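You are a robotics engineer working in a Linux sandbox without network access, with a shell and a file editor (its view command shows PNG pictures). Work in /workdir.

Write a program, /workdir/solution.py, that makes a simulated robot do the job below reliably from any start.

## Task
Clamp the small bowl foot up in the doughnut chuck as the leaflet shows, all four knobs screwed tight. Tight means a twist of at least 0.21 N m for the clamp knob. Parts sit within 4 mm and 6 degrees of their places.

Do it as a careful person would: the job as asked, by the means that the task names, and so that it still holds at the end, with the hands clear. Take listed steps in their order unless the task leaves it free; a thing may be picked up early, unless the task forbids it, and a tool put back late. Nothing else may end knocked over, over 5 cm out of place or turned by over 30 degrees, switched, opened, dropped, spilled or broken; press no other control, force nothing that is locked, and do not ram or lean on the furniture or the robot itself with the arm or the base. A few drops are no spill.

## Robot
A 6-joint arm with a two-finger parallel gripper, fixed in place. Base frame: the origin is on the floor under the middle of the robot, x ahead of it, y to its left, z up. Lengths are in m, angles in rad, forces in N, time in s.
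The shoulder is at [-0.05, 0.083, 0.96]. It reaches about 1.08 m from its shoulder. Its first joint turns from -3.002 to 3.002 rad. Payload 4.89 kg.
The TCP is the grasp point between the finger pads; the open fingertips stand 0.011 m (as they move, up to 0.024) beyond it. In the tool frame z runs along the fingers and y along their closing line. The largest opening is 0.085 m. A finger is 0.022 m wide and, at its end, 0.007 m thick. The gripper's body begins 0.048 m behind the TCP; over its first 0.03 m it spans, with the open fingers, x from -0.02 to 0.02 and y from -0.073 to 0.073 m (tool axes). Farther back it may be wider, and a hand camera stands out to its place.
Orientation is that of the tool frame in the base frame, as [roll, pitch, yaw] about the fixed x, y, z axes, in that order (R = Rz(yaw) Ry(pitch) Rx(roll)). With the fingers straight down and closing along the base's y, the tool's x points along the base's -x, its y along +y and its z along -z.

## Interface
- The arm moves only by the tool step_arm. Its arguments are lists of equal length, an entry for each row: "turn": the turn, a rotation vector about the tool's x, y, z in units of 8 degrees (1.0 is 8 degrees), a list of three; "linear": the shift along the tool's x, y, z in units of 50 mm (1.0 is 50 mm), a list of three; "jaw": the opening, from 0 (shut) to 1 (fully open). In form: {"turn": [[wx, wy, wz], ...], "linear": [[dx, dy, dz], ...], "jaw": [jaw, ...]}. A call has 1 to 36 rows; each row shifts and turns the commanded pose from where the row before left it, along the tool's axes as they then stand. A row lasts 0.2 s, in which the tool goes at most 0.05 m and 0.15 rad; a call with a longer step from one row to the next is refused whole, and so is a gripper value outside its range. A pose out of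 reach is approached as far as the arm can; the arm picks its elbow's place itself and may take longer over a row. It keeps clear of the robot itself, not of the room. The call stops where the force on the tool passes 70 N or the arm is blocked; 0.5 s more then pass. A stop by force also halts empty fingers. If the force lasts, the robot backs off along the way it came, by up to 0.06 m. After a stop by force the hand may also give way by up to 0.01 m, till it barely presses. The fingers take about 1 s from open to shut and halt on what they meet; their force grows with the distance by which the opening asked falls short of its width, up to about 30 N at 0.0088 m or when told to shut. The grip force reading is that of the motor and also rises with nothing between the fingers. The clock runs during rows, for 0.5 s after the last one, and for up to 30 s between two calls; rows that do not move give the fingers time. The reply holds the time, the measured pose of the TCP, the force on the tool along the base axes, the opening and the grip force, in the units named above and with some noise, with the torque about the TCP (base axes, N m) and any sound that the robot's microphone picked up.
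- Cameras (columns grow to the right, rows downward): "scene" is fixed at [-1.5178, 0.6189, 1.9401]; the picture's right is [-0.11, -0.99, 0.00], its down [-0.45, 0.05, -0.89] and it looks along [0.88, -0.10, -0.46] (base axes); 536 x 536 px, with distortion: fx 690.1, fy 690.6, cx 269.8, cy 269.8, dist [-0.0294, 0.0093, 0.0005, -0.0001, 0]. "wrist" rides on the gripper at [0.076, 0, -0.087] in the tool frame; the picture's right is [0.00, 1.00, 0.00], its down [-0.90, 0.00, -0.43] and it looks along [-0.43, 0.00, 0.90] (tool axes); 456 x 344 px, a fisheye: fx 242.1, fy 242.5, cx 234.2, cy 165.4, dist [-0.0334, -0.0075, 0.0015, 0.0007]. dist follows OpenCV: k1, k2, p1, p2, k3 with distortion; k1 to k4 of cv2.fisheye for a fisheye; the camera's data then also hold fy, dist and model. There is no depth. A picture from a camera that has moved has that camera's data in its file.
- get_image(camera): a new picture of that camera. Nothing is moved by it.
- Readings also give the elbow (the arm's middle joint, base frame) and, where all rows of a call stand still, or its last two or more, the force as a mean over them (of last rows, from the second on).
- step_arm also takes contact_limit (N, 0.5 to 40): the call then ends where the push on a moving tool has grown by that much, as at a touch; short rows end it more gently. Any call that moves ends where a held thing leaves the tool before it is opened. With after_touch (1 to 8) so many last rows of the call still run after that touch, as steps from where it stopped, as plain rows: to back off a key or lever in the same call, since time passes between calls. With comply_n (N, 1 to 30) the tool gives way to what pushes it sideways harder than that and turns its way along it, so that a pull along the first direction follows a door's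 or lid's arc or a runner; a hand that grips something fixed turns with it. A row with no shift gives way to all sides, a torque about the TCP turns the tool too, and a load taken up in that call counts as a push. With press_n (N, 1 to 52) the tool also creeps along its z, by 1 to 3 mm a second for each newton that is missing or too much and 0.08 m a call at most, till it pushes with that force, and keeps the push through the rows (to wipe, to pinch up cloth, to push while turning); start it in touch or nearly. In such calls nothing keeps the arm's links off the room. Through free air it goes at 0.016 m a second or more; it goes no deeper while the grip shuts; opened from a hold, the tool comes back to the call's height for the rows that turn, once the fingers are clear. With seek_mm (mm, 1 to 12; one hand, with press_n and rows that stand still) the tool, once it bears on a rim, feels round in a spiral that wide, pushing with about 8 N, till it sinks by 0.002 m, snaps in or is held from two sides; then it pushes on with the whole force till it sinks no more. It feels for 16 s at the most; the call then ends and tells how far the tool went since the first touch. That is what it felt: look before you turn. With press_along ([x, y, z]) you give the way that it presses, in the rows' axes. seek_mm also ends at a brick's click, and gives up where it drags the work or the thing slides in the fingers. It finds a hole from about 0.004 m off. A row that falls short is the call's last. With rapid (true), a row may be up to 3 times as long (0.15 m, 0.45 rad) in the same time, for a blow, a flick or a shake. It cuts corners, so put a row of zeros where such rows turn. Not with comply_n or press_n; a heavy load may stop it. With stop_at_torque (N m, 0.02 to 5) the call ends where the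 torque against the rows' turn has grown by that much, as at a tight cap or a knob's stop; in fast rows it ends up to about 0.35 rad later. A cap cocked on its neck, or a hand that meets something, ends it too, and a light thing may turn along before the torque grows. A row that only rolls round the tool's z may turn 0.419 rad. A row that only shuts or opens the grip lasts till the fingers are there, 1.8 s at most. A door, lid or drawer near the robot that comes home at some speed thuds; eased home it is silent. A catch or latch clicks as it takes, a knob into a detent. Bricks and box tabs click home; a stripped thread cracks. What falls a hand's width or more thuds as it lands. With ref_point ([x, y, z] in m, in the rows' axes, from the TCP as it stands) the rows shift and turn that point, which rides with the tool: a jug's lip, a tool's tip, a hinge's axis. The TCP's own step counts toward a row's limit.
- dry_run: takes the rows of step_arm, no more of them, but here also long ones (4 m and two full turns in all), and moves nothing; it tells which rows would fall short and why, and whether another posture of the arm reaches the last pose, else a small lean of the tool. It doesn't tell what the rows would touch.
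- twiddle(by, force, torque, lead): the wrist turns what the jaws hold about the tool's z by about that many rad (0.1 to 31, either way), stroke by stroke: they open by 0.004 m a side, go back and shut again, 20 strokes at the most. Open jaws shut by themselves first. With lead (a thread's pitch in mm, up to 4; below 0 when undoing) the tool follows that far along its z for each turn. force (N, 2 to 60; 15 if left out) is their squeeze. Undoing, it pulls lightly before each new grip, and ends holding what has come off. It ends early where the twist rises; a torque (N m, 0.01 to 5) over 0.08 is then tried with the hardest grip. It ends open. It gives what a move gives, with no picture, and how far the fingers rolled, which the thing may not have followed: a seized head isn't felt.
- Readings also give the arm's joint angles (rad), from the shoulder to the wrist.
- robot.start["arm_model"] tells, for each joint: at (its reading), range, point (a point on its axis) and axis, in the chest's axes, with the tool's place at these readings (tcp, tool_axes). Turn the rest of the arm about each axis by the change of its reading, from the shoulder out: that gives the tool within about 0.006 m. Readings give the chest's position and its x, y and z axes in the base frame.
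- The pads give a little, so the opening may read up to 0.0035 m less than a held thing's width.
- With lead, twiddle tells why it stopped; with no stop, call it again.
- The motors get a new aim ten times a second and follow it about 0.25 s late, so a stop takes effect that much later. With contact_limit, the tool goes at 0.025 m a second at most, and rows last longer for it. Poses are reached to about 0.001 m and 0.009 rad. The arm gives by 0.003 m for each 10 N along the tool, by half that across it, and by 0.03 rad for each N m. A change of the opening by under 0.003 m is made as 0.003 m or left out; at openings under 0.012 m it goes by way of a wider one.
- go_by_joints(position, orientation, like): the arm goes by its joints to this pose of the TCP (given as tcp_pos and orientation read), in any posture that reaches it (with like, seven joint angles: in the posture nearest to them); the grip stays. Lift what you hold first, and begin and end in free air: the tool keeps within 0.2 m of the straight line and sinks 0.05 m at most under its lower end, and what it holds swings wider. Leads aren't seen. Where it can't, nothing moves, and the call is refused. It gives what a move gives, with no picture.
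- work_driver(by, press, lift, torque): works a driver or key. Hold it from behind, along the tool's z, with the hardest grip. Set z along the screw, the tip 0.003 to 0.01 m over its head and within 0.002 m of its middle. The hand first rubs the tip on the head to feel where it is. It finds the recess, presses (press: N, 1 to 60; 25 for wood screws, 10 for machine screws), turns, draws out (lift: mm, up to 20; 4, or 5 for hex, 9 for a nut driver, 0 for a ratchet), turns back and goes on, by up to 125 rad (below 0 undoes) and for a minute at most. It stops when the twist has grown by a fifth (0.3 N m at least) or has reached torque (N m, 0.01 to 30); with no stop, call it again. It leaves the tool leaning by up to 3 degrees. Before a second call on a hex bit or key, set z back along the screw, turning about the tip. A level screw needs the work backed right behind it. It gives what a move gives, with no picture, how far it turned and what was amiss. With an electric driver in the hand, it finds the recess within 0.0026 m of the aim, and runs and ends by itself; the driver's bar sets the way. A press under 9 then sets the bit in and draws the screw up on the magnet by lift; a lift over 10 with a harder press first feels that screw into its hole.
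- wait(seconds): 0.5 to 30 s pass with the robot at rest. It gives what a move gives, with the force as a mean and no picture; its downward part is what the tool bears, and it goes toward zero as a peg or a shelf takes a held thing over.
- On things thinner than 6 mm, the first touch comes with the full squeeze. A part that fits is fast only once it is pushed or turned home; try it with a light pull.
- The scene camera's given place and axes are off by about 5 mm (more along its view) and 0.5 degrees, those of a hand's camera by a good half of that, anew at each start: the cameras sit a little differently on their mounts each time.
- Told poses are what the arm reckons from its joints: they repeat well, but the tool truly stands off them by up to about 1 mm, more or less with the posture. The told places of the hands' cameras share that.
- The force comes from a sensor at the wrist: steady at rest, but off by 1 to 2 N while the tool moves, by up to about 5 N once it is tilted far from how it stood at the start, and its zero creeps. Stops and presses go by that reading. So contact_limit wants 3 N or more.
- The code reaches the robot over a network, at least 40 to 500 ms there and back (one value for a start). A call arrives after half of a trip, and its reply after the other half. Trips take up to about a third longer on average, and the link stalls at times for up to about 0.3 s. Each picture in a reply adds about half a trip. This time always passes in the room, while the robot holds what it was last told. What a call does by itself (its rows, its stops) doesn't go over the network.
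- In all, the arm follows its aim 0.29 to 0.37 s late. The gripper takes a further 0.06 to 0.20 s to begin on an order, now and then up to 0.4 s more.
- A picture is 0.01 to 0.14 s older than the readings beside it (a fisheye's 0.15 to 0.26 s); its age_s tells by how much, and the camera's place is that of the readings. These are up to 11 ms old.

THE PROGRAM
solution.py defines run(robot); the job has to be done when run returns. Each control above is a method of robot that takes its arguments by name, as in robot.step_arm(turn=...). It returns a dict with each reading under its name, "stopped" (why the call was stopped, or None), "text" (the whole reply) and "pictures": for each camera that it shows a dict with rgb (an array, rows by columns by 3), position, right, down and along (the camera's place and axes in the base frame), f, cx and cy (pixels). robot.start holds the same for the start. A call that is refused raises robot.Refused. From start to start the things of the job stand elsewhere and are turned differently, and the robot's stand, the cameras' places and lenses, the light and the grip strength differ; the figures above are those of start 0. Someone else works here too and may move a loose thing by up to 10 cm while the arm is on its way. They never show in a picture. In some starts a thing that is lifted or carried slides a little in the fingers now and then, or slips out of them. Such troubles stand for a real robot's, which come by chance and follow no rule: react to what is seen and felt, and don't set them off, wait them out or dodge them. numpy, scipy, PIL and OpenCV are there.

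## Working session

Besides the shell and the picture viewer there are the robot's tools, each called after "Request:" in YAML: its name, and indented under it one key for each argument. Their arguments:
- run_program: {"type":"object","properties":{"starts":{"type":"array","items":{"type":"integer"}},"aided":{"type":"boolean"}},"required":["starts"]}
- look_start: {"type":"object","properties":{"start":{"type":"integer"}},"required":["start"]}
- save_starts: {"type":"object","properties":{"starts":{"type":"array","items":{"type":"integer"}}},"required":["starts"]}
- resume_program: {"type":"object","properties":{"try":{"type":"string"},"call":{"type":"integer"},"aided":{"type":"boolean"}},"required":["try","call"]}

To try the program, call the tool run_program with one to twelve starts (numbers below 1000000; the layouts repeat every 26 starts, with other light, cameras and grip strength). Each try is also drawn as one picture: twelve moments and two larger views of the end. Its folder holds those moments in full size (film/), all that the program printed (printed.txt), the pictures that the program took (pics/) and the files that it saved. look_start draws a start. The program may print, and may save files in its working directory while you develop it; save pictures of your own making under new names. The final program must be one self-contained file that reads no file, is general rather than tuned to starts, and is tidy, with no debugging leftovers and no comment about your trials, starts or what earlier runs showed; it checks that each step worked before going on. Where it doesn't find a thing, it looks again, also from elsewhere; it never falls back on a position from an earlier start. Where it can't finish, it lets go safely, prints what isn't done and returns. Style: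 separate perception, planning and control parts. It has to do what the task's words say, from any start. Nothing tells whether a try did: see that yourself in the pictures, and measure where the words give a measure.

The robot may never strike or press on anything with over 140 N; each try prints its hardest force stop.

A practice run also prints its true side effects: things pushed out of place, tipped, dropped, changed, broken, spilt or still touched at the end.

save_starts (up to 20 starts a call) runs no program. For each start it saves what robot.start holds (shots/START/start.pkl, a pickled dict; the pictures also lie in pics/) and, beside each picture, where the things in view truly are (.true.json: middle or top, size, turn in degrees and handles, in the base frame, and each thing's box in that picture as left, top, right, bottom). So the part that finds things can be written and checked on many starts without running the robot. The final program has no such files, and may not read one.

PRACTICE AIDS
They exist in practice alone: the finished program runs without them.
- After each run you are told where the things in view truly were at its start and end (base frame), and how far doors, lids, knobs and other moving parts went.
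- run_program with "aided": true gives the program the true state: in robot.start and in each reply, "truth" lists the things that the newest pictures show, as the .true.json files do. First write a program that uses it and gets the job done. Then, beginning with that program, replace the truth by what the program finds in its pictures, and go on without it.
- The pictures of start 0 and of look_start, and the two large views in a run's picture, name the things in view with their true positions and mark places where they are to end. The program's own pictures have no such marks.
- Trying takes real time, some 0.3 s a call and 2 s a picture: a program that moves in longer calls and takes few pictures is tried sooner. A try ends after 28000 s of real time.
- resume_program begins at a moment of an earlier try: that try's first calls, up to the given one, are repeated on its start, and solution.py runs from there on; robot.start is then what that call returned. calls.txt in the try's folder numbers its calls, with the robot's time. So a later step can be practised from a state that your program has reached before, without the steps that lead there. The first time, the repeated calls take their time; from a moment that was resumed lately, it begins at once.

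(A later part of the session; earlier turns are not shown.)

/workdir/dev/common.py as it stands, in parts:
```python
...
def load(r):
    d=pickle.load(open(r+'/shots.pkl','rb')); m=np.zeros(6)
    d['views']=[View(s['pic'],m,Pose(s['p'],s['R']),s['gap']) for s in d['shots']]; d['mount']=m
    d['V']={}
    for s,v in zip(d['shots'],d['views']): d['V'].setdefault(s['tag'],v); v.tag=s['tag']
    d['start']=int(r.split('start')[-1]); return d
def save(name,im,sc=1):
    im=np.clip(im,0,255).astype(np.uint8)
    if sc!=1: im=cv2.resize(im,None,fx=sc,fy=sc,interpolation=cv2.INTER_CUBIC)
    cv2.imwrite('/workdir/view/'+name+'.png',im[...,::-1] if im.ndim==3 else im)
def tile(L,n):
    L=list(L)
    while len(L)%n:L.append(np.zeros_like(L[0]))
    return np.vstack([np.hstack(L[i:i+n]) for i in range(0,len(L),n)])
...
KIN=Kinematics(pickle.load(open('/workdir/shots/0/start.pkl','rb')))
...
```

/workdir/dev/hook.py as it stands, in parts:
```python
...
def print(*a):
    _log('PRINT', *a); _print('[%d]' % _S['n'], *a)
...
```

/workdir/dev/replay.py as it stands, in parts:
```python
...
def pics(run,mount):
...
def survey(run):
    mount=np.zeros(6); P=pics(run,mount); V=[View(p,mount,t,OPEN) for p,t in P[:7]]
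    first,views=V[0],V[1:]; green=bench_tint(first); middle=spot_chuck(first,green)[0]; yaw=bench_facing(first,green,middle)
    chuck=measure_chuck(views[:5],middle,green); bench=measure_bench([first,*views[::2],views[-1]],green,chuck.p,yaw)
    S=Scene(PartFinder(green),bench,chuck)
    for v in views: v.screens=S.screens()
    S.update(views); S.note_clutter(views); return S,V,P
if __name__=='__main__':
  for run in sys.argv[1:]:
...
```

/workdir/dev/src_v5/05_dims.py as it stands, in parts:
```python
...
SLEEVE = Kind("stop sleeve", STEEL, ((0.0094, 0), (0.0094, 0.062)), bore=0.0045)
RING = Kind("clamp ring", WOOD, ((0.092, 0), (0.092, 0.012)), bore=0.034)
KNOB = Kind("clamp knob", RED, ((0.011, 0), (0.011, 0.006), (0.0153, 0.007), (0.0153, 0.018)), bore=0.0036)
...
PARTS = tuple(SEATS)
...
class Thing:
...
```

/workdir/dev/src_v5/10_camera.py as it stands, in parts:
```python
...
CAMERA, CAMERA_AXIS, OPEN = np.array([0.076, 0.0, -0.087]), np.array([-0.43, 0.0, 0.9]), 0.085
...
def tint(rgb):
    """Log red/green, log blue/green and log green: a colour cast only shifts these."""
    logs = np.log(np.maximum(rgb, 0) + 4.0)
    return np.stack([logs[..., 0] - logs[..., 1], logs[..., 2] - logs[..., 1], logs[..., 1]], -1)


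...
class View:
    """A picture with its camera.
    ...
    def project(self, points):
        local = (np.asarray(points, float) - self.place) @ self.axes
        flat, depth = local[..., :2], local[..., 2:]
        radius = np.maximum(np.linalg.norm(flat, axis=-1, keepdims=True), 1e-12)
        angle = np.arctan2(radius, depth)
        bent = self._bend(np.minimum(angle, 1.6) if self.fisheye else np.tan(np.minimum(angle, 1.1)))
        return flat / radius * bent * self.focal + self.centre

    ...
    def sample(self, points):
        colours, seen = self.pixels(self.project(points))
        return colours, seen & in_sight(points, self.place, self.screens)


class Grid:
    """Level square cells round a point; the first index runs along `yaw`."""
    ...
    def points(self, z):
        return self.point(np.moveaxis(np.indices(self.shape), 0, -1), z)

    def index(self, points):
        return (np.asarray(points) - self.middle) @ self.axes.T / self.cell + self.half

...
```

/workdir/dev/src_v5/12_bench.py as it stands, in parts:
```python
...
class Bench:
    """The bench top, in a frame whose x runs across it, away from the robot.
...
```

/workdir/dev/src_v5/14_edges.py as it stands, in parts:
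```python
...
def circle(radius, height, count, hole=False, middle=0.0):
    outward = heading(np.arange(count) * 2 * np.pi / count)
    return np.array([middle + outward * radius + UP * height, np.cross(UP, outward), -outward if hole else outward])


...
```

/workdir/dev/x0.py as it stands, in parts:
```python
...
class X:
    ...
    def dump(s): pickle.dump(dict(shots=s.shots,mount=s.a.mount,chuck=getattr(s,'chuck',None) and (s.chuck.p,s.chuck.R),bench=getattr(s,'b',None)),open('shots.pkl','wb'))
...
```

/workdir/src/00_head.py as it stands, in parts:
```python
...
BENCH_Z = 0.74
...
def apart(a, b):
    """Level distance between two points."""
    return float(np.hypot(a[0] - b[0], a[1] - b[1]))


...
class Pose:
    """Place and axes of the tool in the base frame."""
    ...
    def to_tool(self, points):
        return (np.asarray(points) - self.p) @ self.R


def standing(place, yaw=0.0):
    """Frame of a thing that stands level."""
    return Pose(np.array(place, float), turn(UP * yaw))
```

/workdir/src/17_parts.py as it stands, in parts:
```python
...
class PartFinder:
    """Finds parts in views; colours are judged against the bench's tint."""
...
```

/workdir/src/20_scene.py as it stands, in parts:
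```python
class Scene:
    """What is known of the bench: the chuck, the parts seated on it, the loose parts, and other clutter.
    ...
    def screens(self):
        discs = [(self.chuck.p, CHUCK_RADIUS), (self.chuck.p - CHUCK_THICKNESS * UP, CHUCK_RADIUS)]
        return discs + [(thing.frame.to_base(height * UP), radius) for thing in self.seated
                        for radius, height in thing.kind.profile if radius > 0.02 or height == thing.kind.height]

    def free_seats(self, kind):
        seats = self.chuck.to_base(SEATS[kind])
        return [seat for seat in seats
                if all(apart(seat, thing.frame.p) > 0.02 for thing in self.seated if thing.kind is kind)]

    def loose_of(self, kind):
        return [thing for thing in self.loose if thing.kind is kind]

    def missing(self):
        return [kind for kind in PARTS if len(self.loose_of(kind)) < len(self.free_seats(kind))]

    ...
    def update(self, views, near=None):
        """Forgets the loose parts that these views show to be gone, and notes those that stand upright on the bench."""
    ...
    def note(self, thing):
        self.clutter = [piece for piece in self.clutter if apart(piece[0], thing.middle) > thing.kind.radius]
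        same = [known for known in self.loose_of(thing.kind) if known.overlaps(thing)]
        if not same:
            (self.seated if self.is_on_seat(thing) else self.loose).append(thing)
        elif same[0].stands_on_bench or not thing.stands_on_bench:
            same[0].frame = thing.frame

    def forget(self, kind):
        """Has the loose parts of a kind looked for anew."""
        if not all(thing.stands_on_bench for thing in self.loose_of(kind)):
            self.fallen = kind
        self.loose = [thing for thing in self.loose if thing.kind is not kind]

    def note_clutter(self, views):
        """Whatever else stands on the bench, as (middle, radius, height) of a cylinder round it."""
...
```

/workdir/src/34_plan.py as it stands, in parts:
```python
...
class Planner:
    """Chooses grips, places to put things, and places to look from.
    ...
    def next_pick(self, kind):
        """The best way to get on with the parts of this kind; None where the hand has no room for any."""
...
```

```bash
cd /workdir && export OMP_NUM_THREADS=1 OPENBLAS_NUM_THREADS=1 && cat > dev/c1.py <<'E'
src=open('/workdir/dev/replay.py').read().split("if __name__")[0]; exec(src)
L=[]
for run in ('037_start2608','037_start2606','037_start2611'):
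    S,V,P=survey(run)
    for v in V[1:3]:
        im=np.ascontiguousarray(cv2.resize(np.clip(v.rgb*1.3,0,255).astype(np.uint8),None,fx=1.5,fy=1.5))
        for foot,r,h in S.clutter:
            cv2.polylines(im,[np.round(1.5*v.project(foot+circle(r,0,24)[0])).astype(np.int32)],True,(255,0,255),1)
        L.append(im)
save('c1',tile(L,2))
E
python3 dev/c1.py
```

```text
(no output)
```

View /workdir/view/c1.png

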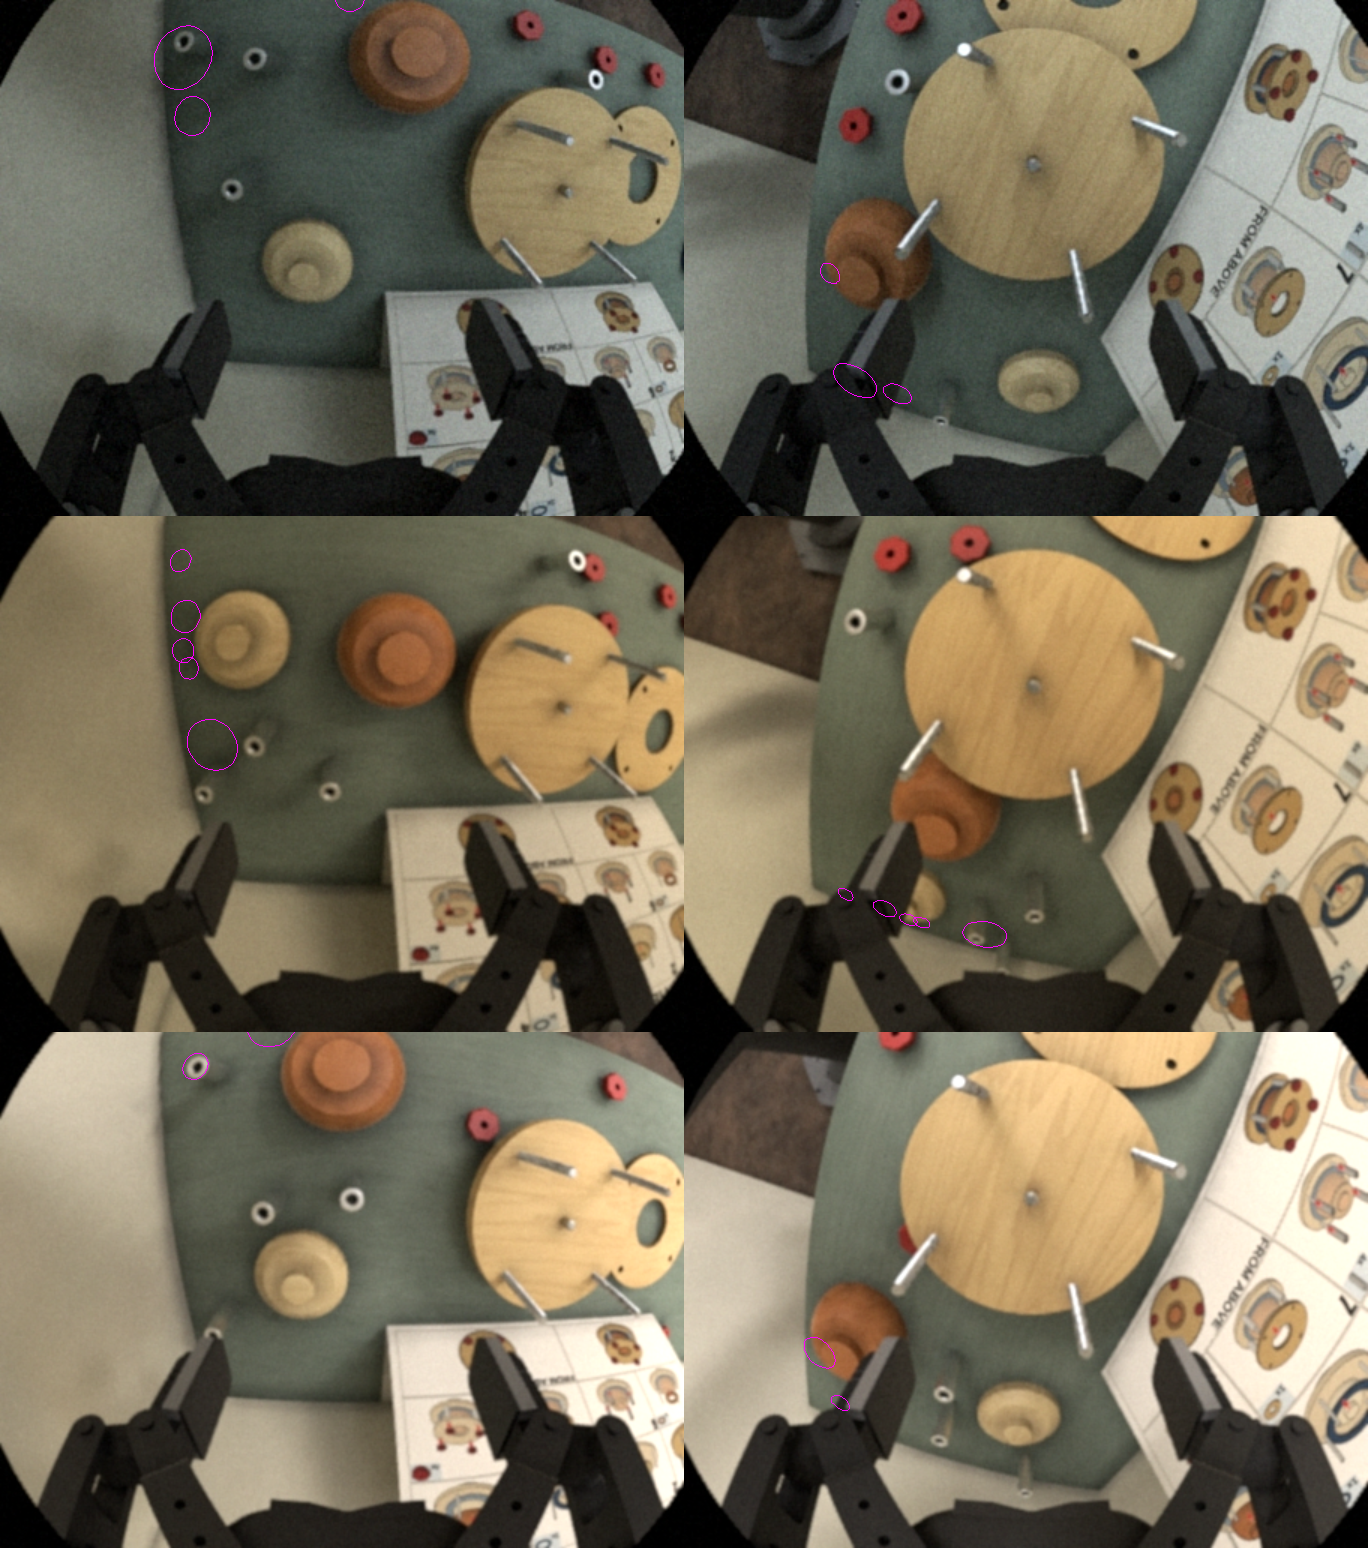

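```bash
cd /workdir && export OMP_NUM_THREADS=1 OPENBLAS_NUM_THREADS=1 && ls runs | tail -150 | awk -F_ '{print $1}' | uniq -c | tr '\n' ' '; df -h /workdir | tail -1; cat > dev/c2.py <<'E'
src=open('/workdir/dev/replay.py').read().split("if __name__")[0]; exec(src)
import os
runs=[os.path.basename(r) for r in sorted(glob.glob('/workdir/runs/03[5-7]_*'))+sorted(glob.glob('/workdir/runs/02[0-9]_*'))]
runs=runs[int(sys.argv[1])::2]
for run in runs[:32]:
    try:
        S,V,P=survey(run); B=S.bench
    except Exception as e: print(run,'ERR',e); continue
    pickle.dump(dict(mount=V[0].mount,green=S.finder.bench,chuck=(S.chuck.p,S.chuck.R),bench=(B.frame.p,B.frame.R,B.low,B.high,B.cards),loose=[(PARTS.index(t.kind),t.frame.p,t.frame.R) for t in S.loose]),open('/workdir/dev/sv/%s.pkl'%run,'wb'))
    print(run,int(run.split('start')[1])%26,[k.name for k in S.missing()],[(*np.round(B.frame.to_tool(c[0])[:2],2).tolist(),round(c[1],3)) for c in S.clutter if B.frame.to_tool(c[0])[1]<0.59],flush=True)
E
mkdir -p dev/sv; (python3 dev/c2.py 0 > /tmp/c2a.txt &  python3 dev/c2.py 1 > /tmp/c2b.txt; wait); cat /tmp/c2a.txt /tmp/c2b.txt | sort | cut -c1-250
```

```text
      1 002       1 004       1 005       1 006       1 007       2 008      12 009      12 010       1 011       1 012       1 013       1 014       1 015       1 016       1 017       1 018       1 019       1 020       1 021       4 022       8 023       8 024       4 025       8 026       8 027       6 028       6 029       1 030       1 031       6 032       1 033       8 034      12 035      12 036      12 037       3 038 /dev/vda        252G  5.5G   76G   7% /
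020_start22 ERR list index out of range
021_start22 ERR list index out of range
022_start52 0 ['stop sleeve'] [(-0.17, -0.29, 0.02)]
022_start53 1 ['stop sleeve'] [(-0.01, -0.37, 0.017)]
022_start54 2 [] []
022_start55 3 ['stop sleeve'] []
023_start56 4 [] []
023_start57 5 ['stop sleeve'] [(-0.17, -0.19, 0.01), (-0.14, -0.35, 0.014)]
023_start58 6 ['stop sleeve'] []
023_start59 7 ['stop sleeve'] [(-0.17, -0.21, 0.016)]
023_start60 8 [] [(-0.17, -0.2, 0.016), (-0.14, -0.37, 0.015)]
023_start61 9 [] [(-0.12, -0.36, 0.016)]
023_start62 10 [] [(-0.18, 0.29, 0.013), (-0.17, -0.28, 0.01)]
023_start63 11 ['stop sleeve'] [(-0.18, -0.27, 0.026), (-0.14, -0.35, 0.014)]
024_start64 12 [] []
024_start65 13 [] []
024_start66 14 ['stop sleeve'] [(-0.17, -0.26, 0.016)]
024_start67 15 ['stop sleeve'] [(-0.18, -0.14, 0.014)]
024_start68 16 [] [(-0.18, -0.21, 0.019), (-0.15, -0.36, 0.016)]
024_start69 17 [] [(0.1, -0.37, 0.012)]
024_start70 18 [] [(-0.18, -0.15, 0.012)]
024_start71 19 ['stop sleeve'] [(-0.17, -0.19, 0.016)]
025_start88 10 [] []
025_start93 15 ['stop sleeve'] [(-0.18, -0.14, 0.01)]
025_start95 17 [] []
025_start96 18 [] [(-0.18, -0.15, 0.012)]
026_start104 0 ['stop sleeve'] []
026_start106 2 [] []
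035_start164 8 [] [(-0.17, -0.2, 0.015), (-0.13, -0.37, 0.029), (-0.06, -0.37, 0.011)]
035_start165 9 [] [(-0.12, -0.37, 0.016)]
035_start166 10 [] []
035_start167 11 ['stop sleeve'] [(-0.18, -0.27, 0.022), (-0.14, -0.35, 0.015)]
035_start168 12 [] []
035_start169 13 [] []
035_start170 14 ['stop sleeve'] []
035_start171 15 ['stop sleeve'] [(-0.18, -0.14, 0.014), (-0.17, -0.33, 0.013)]
035_start172 16 [] [(-0.18, -0.21, 0.025), (-0.15, -0.36, 0.015)]
035_start173 17 ['stop sleeve'] []
035_start174 18 [] [(-0.18, -0.15, 0.014)]
035_start175 19 ['stop sleeve'] [(-0.17, -0.18, 0.02), (-0.16, -0.37, 0.012)]
036_start176 20 [] []
036_start177 21 [] [(0.07, -0.35, 0.037)]
036_start178 22 [] [(-0.18, -0.15, 0.015)]
036_start179 23 ['stop sleeve'] [(-0.18, -0.19, 0.022)]
036_start180 24 ['stop sleeve', 'clamp knob'] [(-0.17, 0.33, 0.025), (-0.17, -0.22, 0.021)]
036_start181 25 [] [(-0.12, -0.37, 0.016)]
036_start182 0 ['stop sleeve'] []
036_start183 1 ['stop sleeve'] [(-0.18, -0.28, 0.016), (-0.0, -0.37, 0.016)]
036_start184 2 [] [(-0.16, -0.16, 0.013), (-0.14, -0.31, 0.01)]
036_start185 3 ['stop sleeve'] []
036_start186 4 [] []
036_start187 5 ['stop sleeve'] [(-0.17, -0.2, 0.012), (-0.14, -0.35, 0.014)]
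037_start2600 0 ['stop sleeve'] []
037_start2601 1 ['stop sleeve'] [(-0.01, -0.37, 0.013)]
037_start2602 2 [] []
037_start2603 3 ['stop sleeve'] []
037_start2604 4 [] []
037_start2605 5 ['stop sleeve'] [(-0.14, -0.35, 0.014)]
037_start2606 6 ['stop sleeve'] [(-0.14, -0.37, 0.012), (-0.08, -0.37, 0.018), (-0.05, -0.37, 0.013), (-0.03, -0.37, 0.012), (0.06, -0.36, 0.031)]
037_start2607 7 ['stop sleeve'] [(-0.18, -0.21, 0.015)]
037_start2608 8 [] [(-0.17, -0.2, 0.013), (-0.12, -0.37, 0.034), (-0.06, -0.36, 0.021)]
037_start2609 9 [] [(-0.12, -0.37, 0.015)]
037_start2610 10 [] []
037_start2611 11 ['stop sleeve'] [(-0.18, -0.27, 0.024), (-0.14, -0.35, 0.014)]
```

```bash
cd /workdir && export OMP_NUM_THREADS=1 OPENBLAS_NUM_THREADS=1 && cat >> dev/replay.py <<'E'
E
python3 - <<'E'
s=open('/workdir/dev/replay.py').read()
s=s.replace("if __name__=='__main__':","""def cached(run):
    c=pickle.load(open('/workdir/dev/sv/%s.pkl'%run,'rb')); B=c['bench']; P=pics(run,None)
    S=Scene(PartFinder(c['green']),Bench(Pose(B[0],B[1]),*B[2:]),Pose(*c['chuck'])); S.loose=[Thing(PARTS[t[0]],Pose(t[1],t[2])) for t in c['loose']]
    V=[View(p,c['mount'],t,OPEN) for p,t in P[:7]]
    for v in V: v.screens=S.screens()
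    return S,V,P
if __name__=='__main__':""")
open('/workdir/dev/replay.py','w').write(s)
E
cat > dev/c3.py <<'E'
src=open('/workdir/dev/replay.py').read().split("if __name__")[0]; exec(src)
L=[]
for run in ('037_start2608','037_start2606','036_start177'):
    S,V,P=cached(run)
    grid=Grid(S.chuck.p,0.25,1.0,0.003,S.bench.yaw)
    for v in (V[1],V[6]):
        col,seen=v.sample(grid.points(BENCH_Z)); sh=tint(cv2.blur(col,(3,3)))-S.finder.bench
        sl=slice(180,400) if v is V[1] else slice(440,660)
        hue=np.linalg.norm(sh[...,:2],axis=-1)
        a=np.clip(col*1.4,0,255)[:,sl]
        b=cv2.applyColorMap(np.clip(hue/0.2*255,0,255).astype(np.uint8),cv2.COLORMAP_JET)[...,::-1][:,sl]*seen[:,sl,None]
        c=cv2.applyColorMap(np.clip((sh[...,2]+1.5)/2*255,0,255).astype(np.uint8),cv2.COLORMAP_JET)[...,::-1][:,sl]*seen[:,sl,None]
        L+=[a,b,c]
save('c3',tile(L,6),1.2)
E
python3 dev/c3.py
```

```text
(no output)
```

View /workdir/view/c3.png

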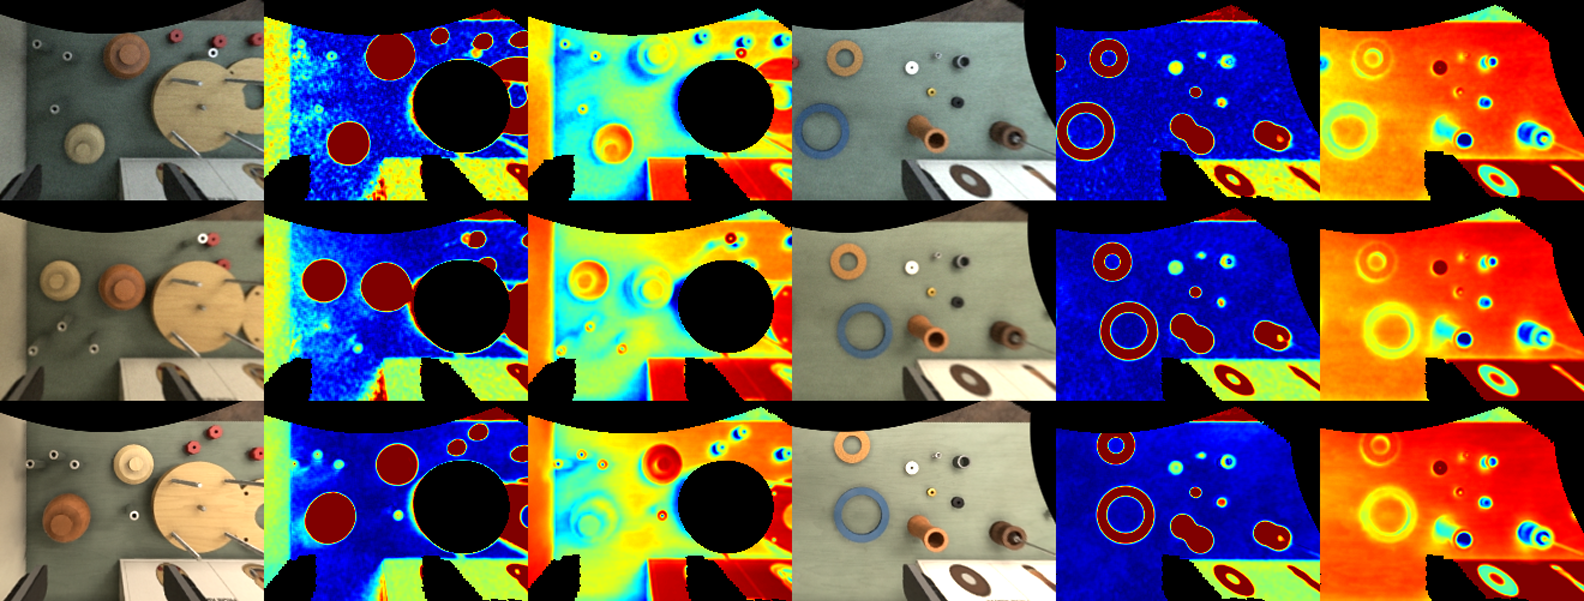

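```bash
cd /workdir && export OMP_NUM_THREADS=1 OPENBLAS_NUM_THREADS=1 && cat > dev/c4.py <<'E'
src=open('/workdir/dev/replay.py').read().split("if __name__")[0]; exec(src)
for run,last,free in (('037_start2608',(0.841,0.152),(0.771,0.483)),('037_start2606',(0.929,0.161),(0.62,0.262))):
    S,V,P=cached(run); S.note_clutter(V[1:])
    for k in PARTS[:5]:
        for seat in S.free_seats(k):
            if apart(seat,free)>0.02: S.seated.append(Thing(k,standing(seat)))
    S.loose=[t for t in S.loose if t.kind in (RING,KNOB)]; S.note(Thing(SLEEVE,standing([*last,.74])))
    pl=Planner(KIN,S); a=pl.next_pick(SLEEVE); n=len(S.clutter)
    S.clutter=[c for c in S.clutter if S.bench.frame.to_tool(c[0])[1]>0.5]; b=pl.next_pick(SLEEVE)
    print(run,'with clutter',n,a and (a.seats_it,round(a.cost,4)),'without phantoms',len(S.clutter),b and (b.seats_it,round(b.cost,4)))
E
python3 dev/c4.py; grep -n "clutter" src/*.py | cut -c1-170
```

```text
037_start2608 with clutter 10 None without phantoms 7 (True, np.float64(0.0003))
037_start2606 with clutter 13 (True, np.float64(0.0236)) without phantoms 7 (True, np.float64(0.0051))
src/20_scene.py:4:    """What is known of the bench: the chuck, the parts seated on it, the loose parts, and other clutter.
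src/20_scene.py:11:        self.seated, self.loose, self.clutter = [], [], []
src/20_scene.py:17:        clutter = [Thing(Kind("clutter", None, ((radius, 0), (radius, height))), standing(foot))
src/20_scene.py:18:                   for foot, radius, height in self.clutter]
src/20_scene.py:19:        return [disc] + studs + self.seated + self.loose + clutter
src/20_scene.py:86:        self.clutter = [piece for piece in self.clutter if apart(piece[0], thing.middle) > thing.kind.radius]
src/20_scene.py:99:    def note_clutter(self, views):
src/20_scene.py:111:        self.clutter = []
src/20_scene.py:115:                self.clutter.append((at_height(middle, BENCH_Z), radius + 0.004, min(5 * radius, 0.16)))
src/32_space.py:51:    def __init__(self, kinematics, bench, chuck, seated=(), loose=(), clutter=()):
src/32_space.py:58:        self.cylinders = np.array(rows + [post(*piece) for piece in clutter])
src/34_plan.py:137:                     [thing for thing in scene.loose if thing is not without], scene.clutter)
src/34_plan.py:144:        return Space(self.kinematics, scene.bench, scene.chuck, scene.seated + seated, loose, scene.clutter)
src/50_job.py:82:        self.scene.note_clutter(views)
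```

```bash
cd /workdir && export OMP_NUM_THREADS=1 OPENBLAS_NUM_THREADS=1 && cat > dev/c5.py <<'E'
src=open('/workdir/dev/replay.py').read().split("if __name__")[0]; exec(src)
run,free='037_start2606',(0.62,0.262)
S,V,P=cached(run); S.note_clutter(V[1:])
for k in PARTS[:5]:
    for seat in S.free_seats(k):
        if apart(seat,free)>0.02: S.seated.append(Thing(k,standing(seat)))
S.loose=[t for t in S.loose if t.kind in (RING,KNOB)]
L=[]
for p,t in P[-12:]:
    v=View(p,V[0].mount,t,OPEN); v.screens=S.screens(); S.forget(SLEEVE); S.update([v])
    pl=Planner(KIN,S); a=pl.next_pick(SLEEVE)
    print(np.round(S.bench.frame.to_tool(t.p),3),[np.round(t.middle,4) for t in S.loose_of(SLEEVE)],len(S.clutter),a and (a.seats_it,round(a.cost,4),pl.least,a.lean))
    L.append(v.rgb*1.2)
save('c5',tile(L[-6:],3))
E
python3 dev/c5.py
```

```text
[ 0.083 -0.245  0.179] [] 13 None
[ 0.083 -0.15   0.21 ] [array([0.928 , 0.1603, 0.771 ])] 13 (True, np.float64(0.0188), -0.005, np.float64(0.4188790204786391))
[ 0.082 -0.245  0.179] [] 13 None
[ 0.083 -0.15   0.21 ] [array([0.928 , 0.1606, 0.771 ])] 13 (True, np.float64(0.0185), -0.005, np.float64(0.4188790204786391))
[ 0.082 -0.245  0.179] [] 13 None
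[ 0.082 -0.245  0.179] [array([0.9278, 0.1605, 0.771 ])] 13 (True, np.float64(0.0186), -0.005, np.float64(0.4188790204786391))
[ 0.082 -0.245  0.179] [array([0.9278, 0.1605, 0.771 ])] 13 (True, np.float64(0.0186), -0.005, np.float64(0.4188790204786391))
[ 0.051 -0.305  0.178] [array([0.9283, 0.1608, 0.771 ])] 13 (True, np.float64(0.0238), -0.002, np.float64(0.6108652381980153))
[ 0.082 -0.245  0.178] [] 13 None
[ 0.051 -0.304  0.178] [array([0.9284, 0.1602, 0.771 ])] 13 (True, np.float64(0.019), -0.005, np.float64(0.4188790204786391))
[ 0.083 -0.245  0.178] [] 13 None
[ 0.052 -0.304  0.179] [array([0.9284, 0.1607, 0.771 ])] 13 (True, np.float64(0.0184), -0.005, np.float64(0.4188790204786391))
```

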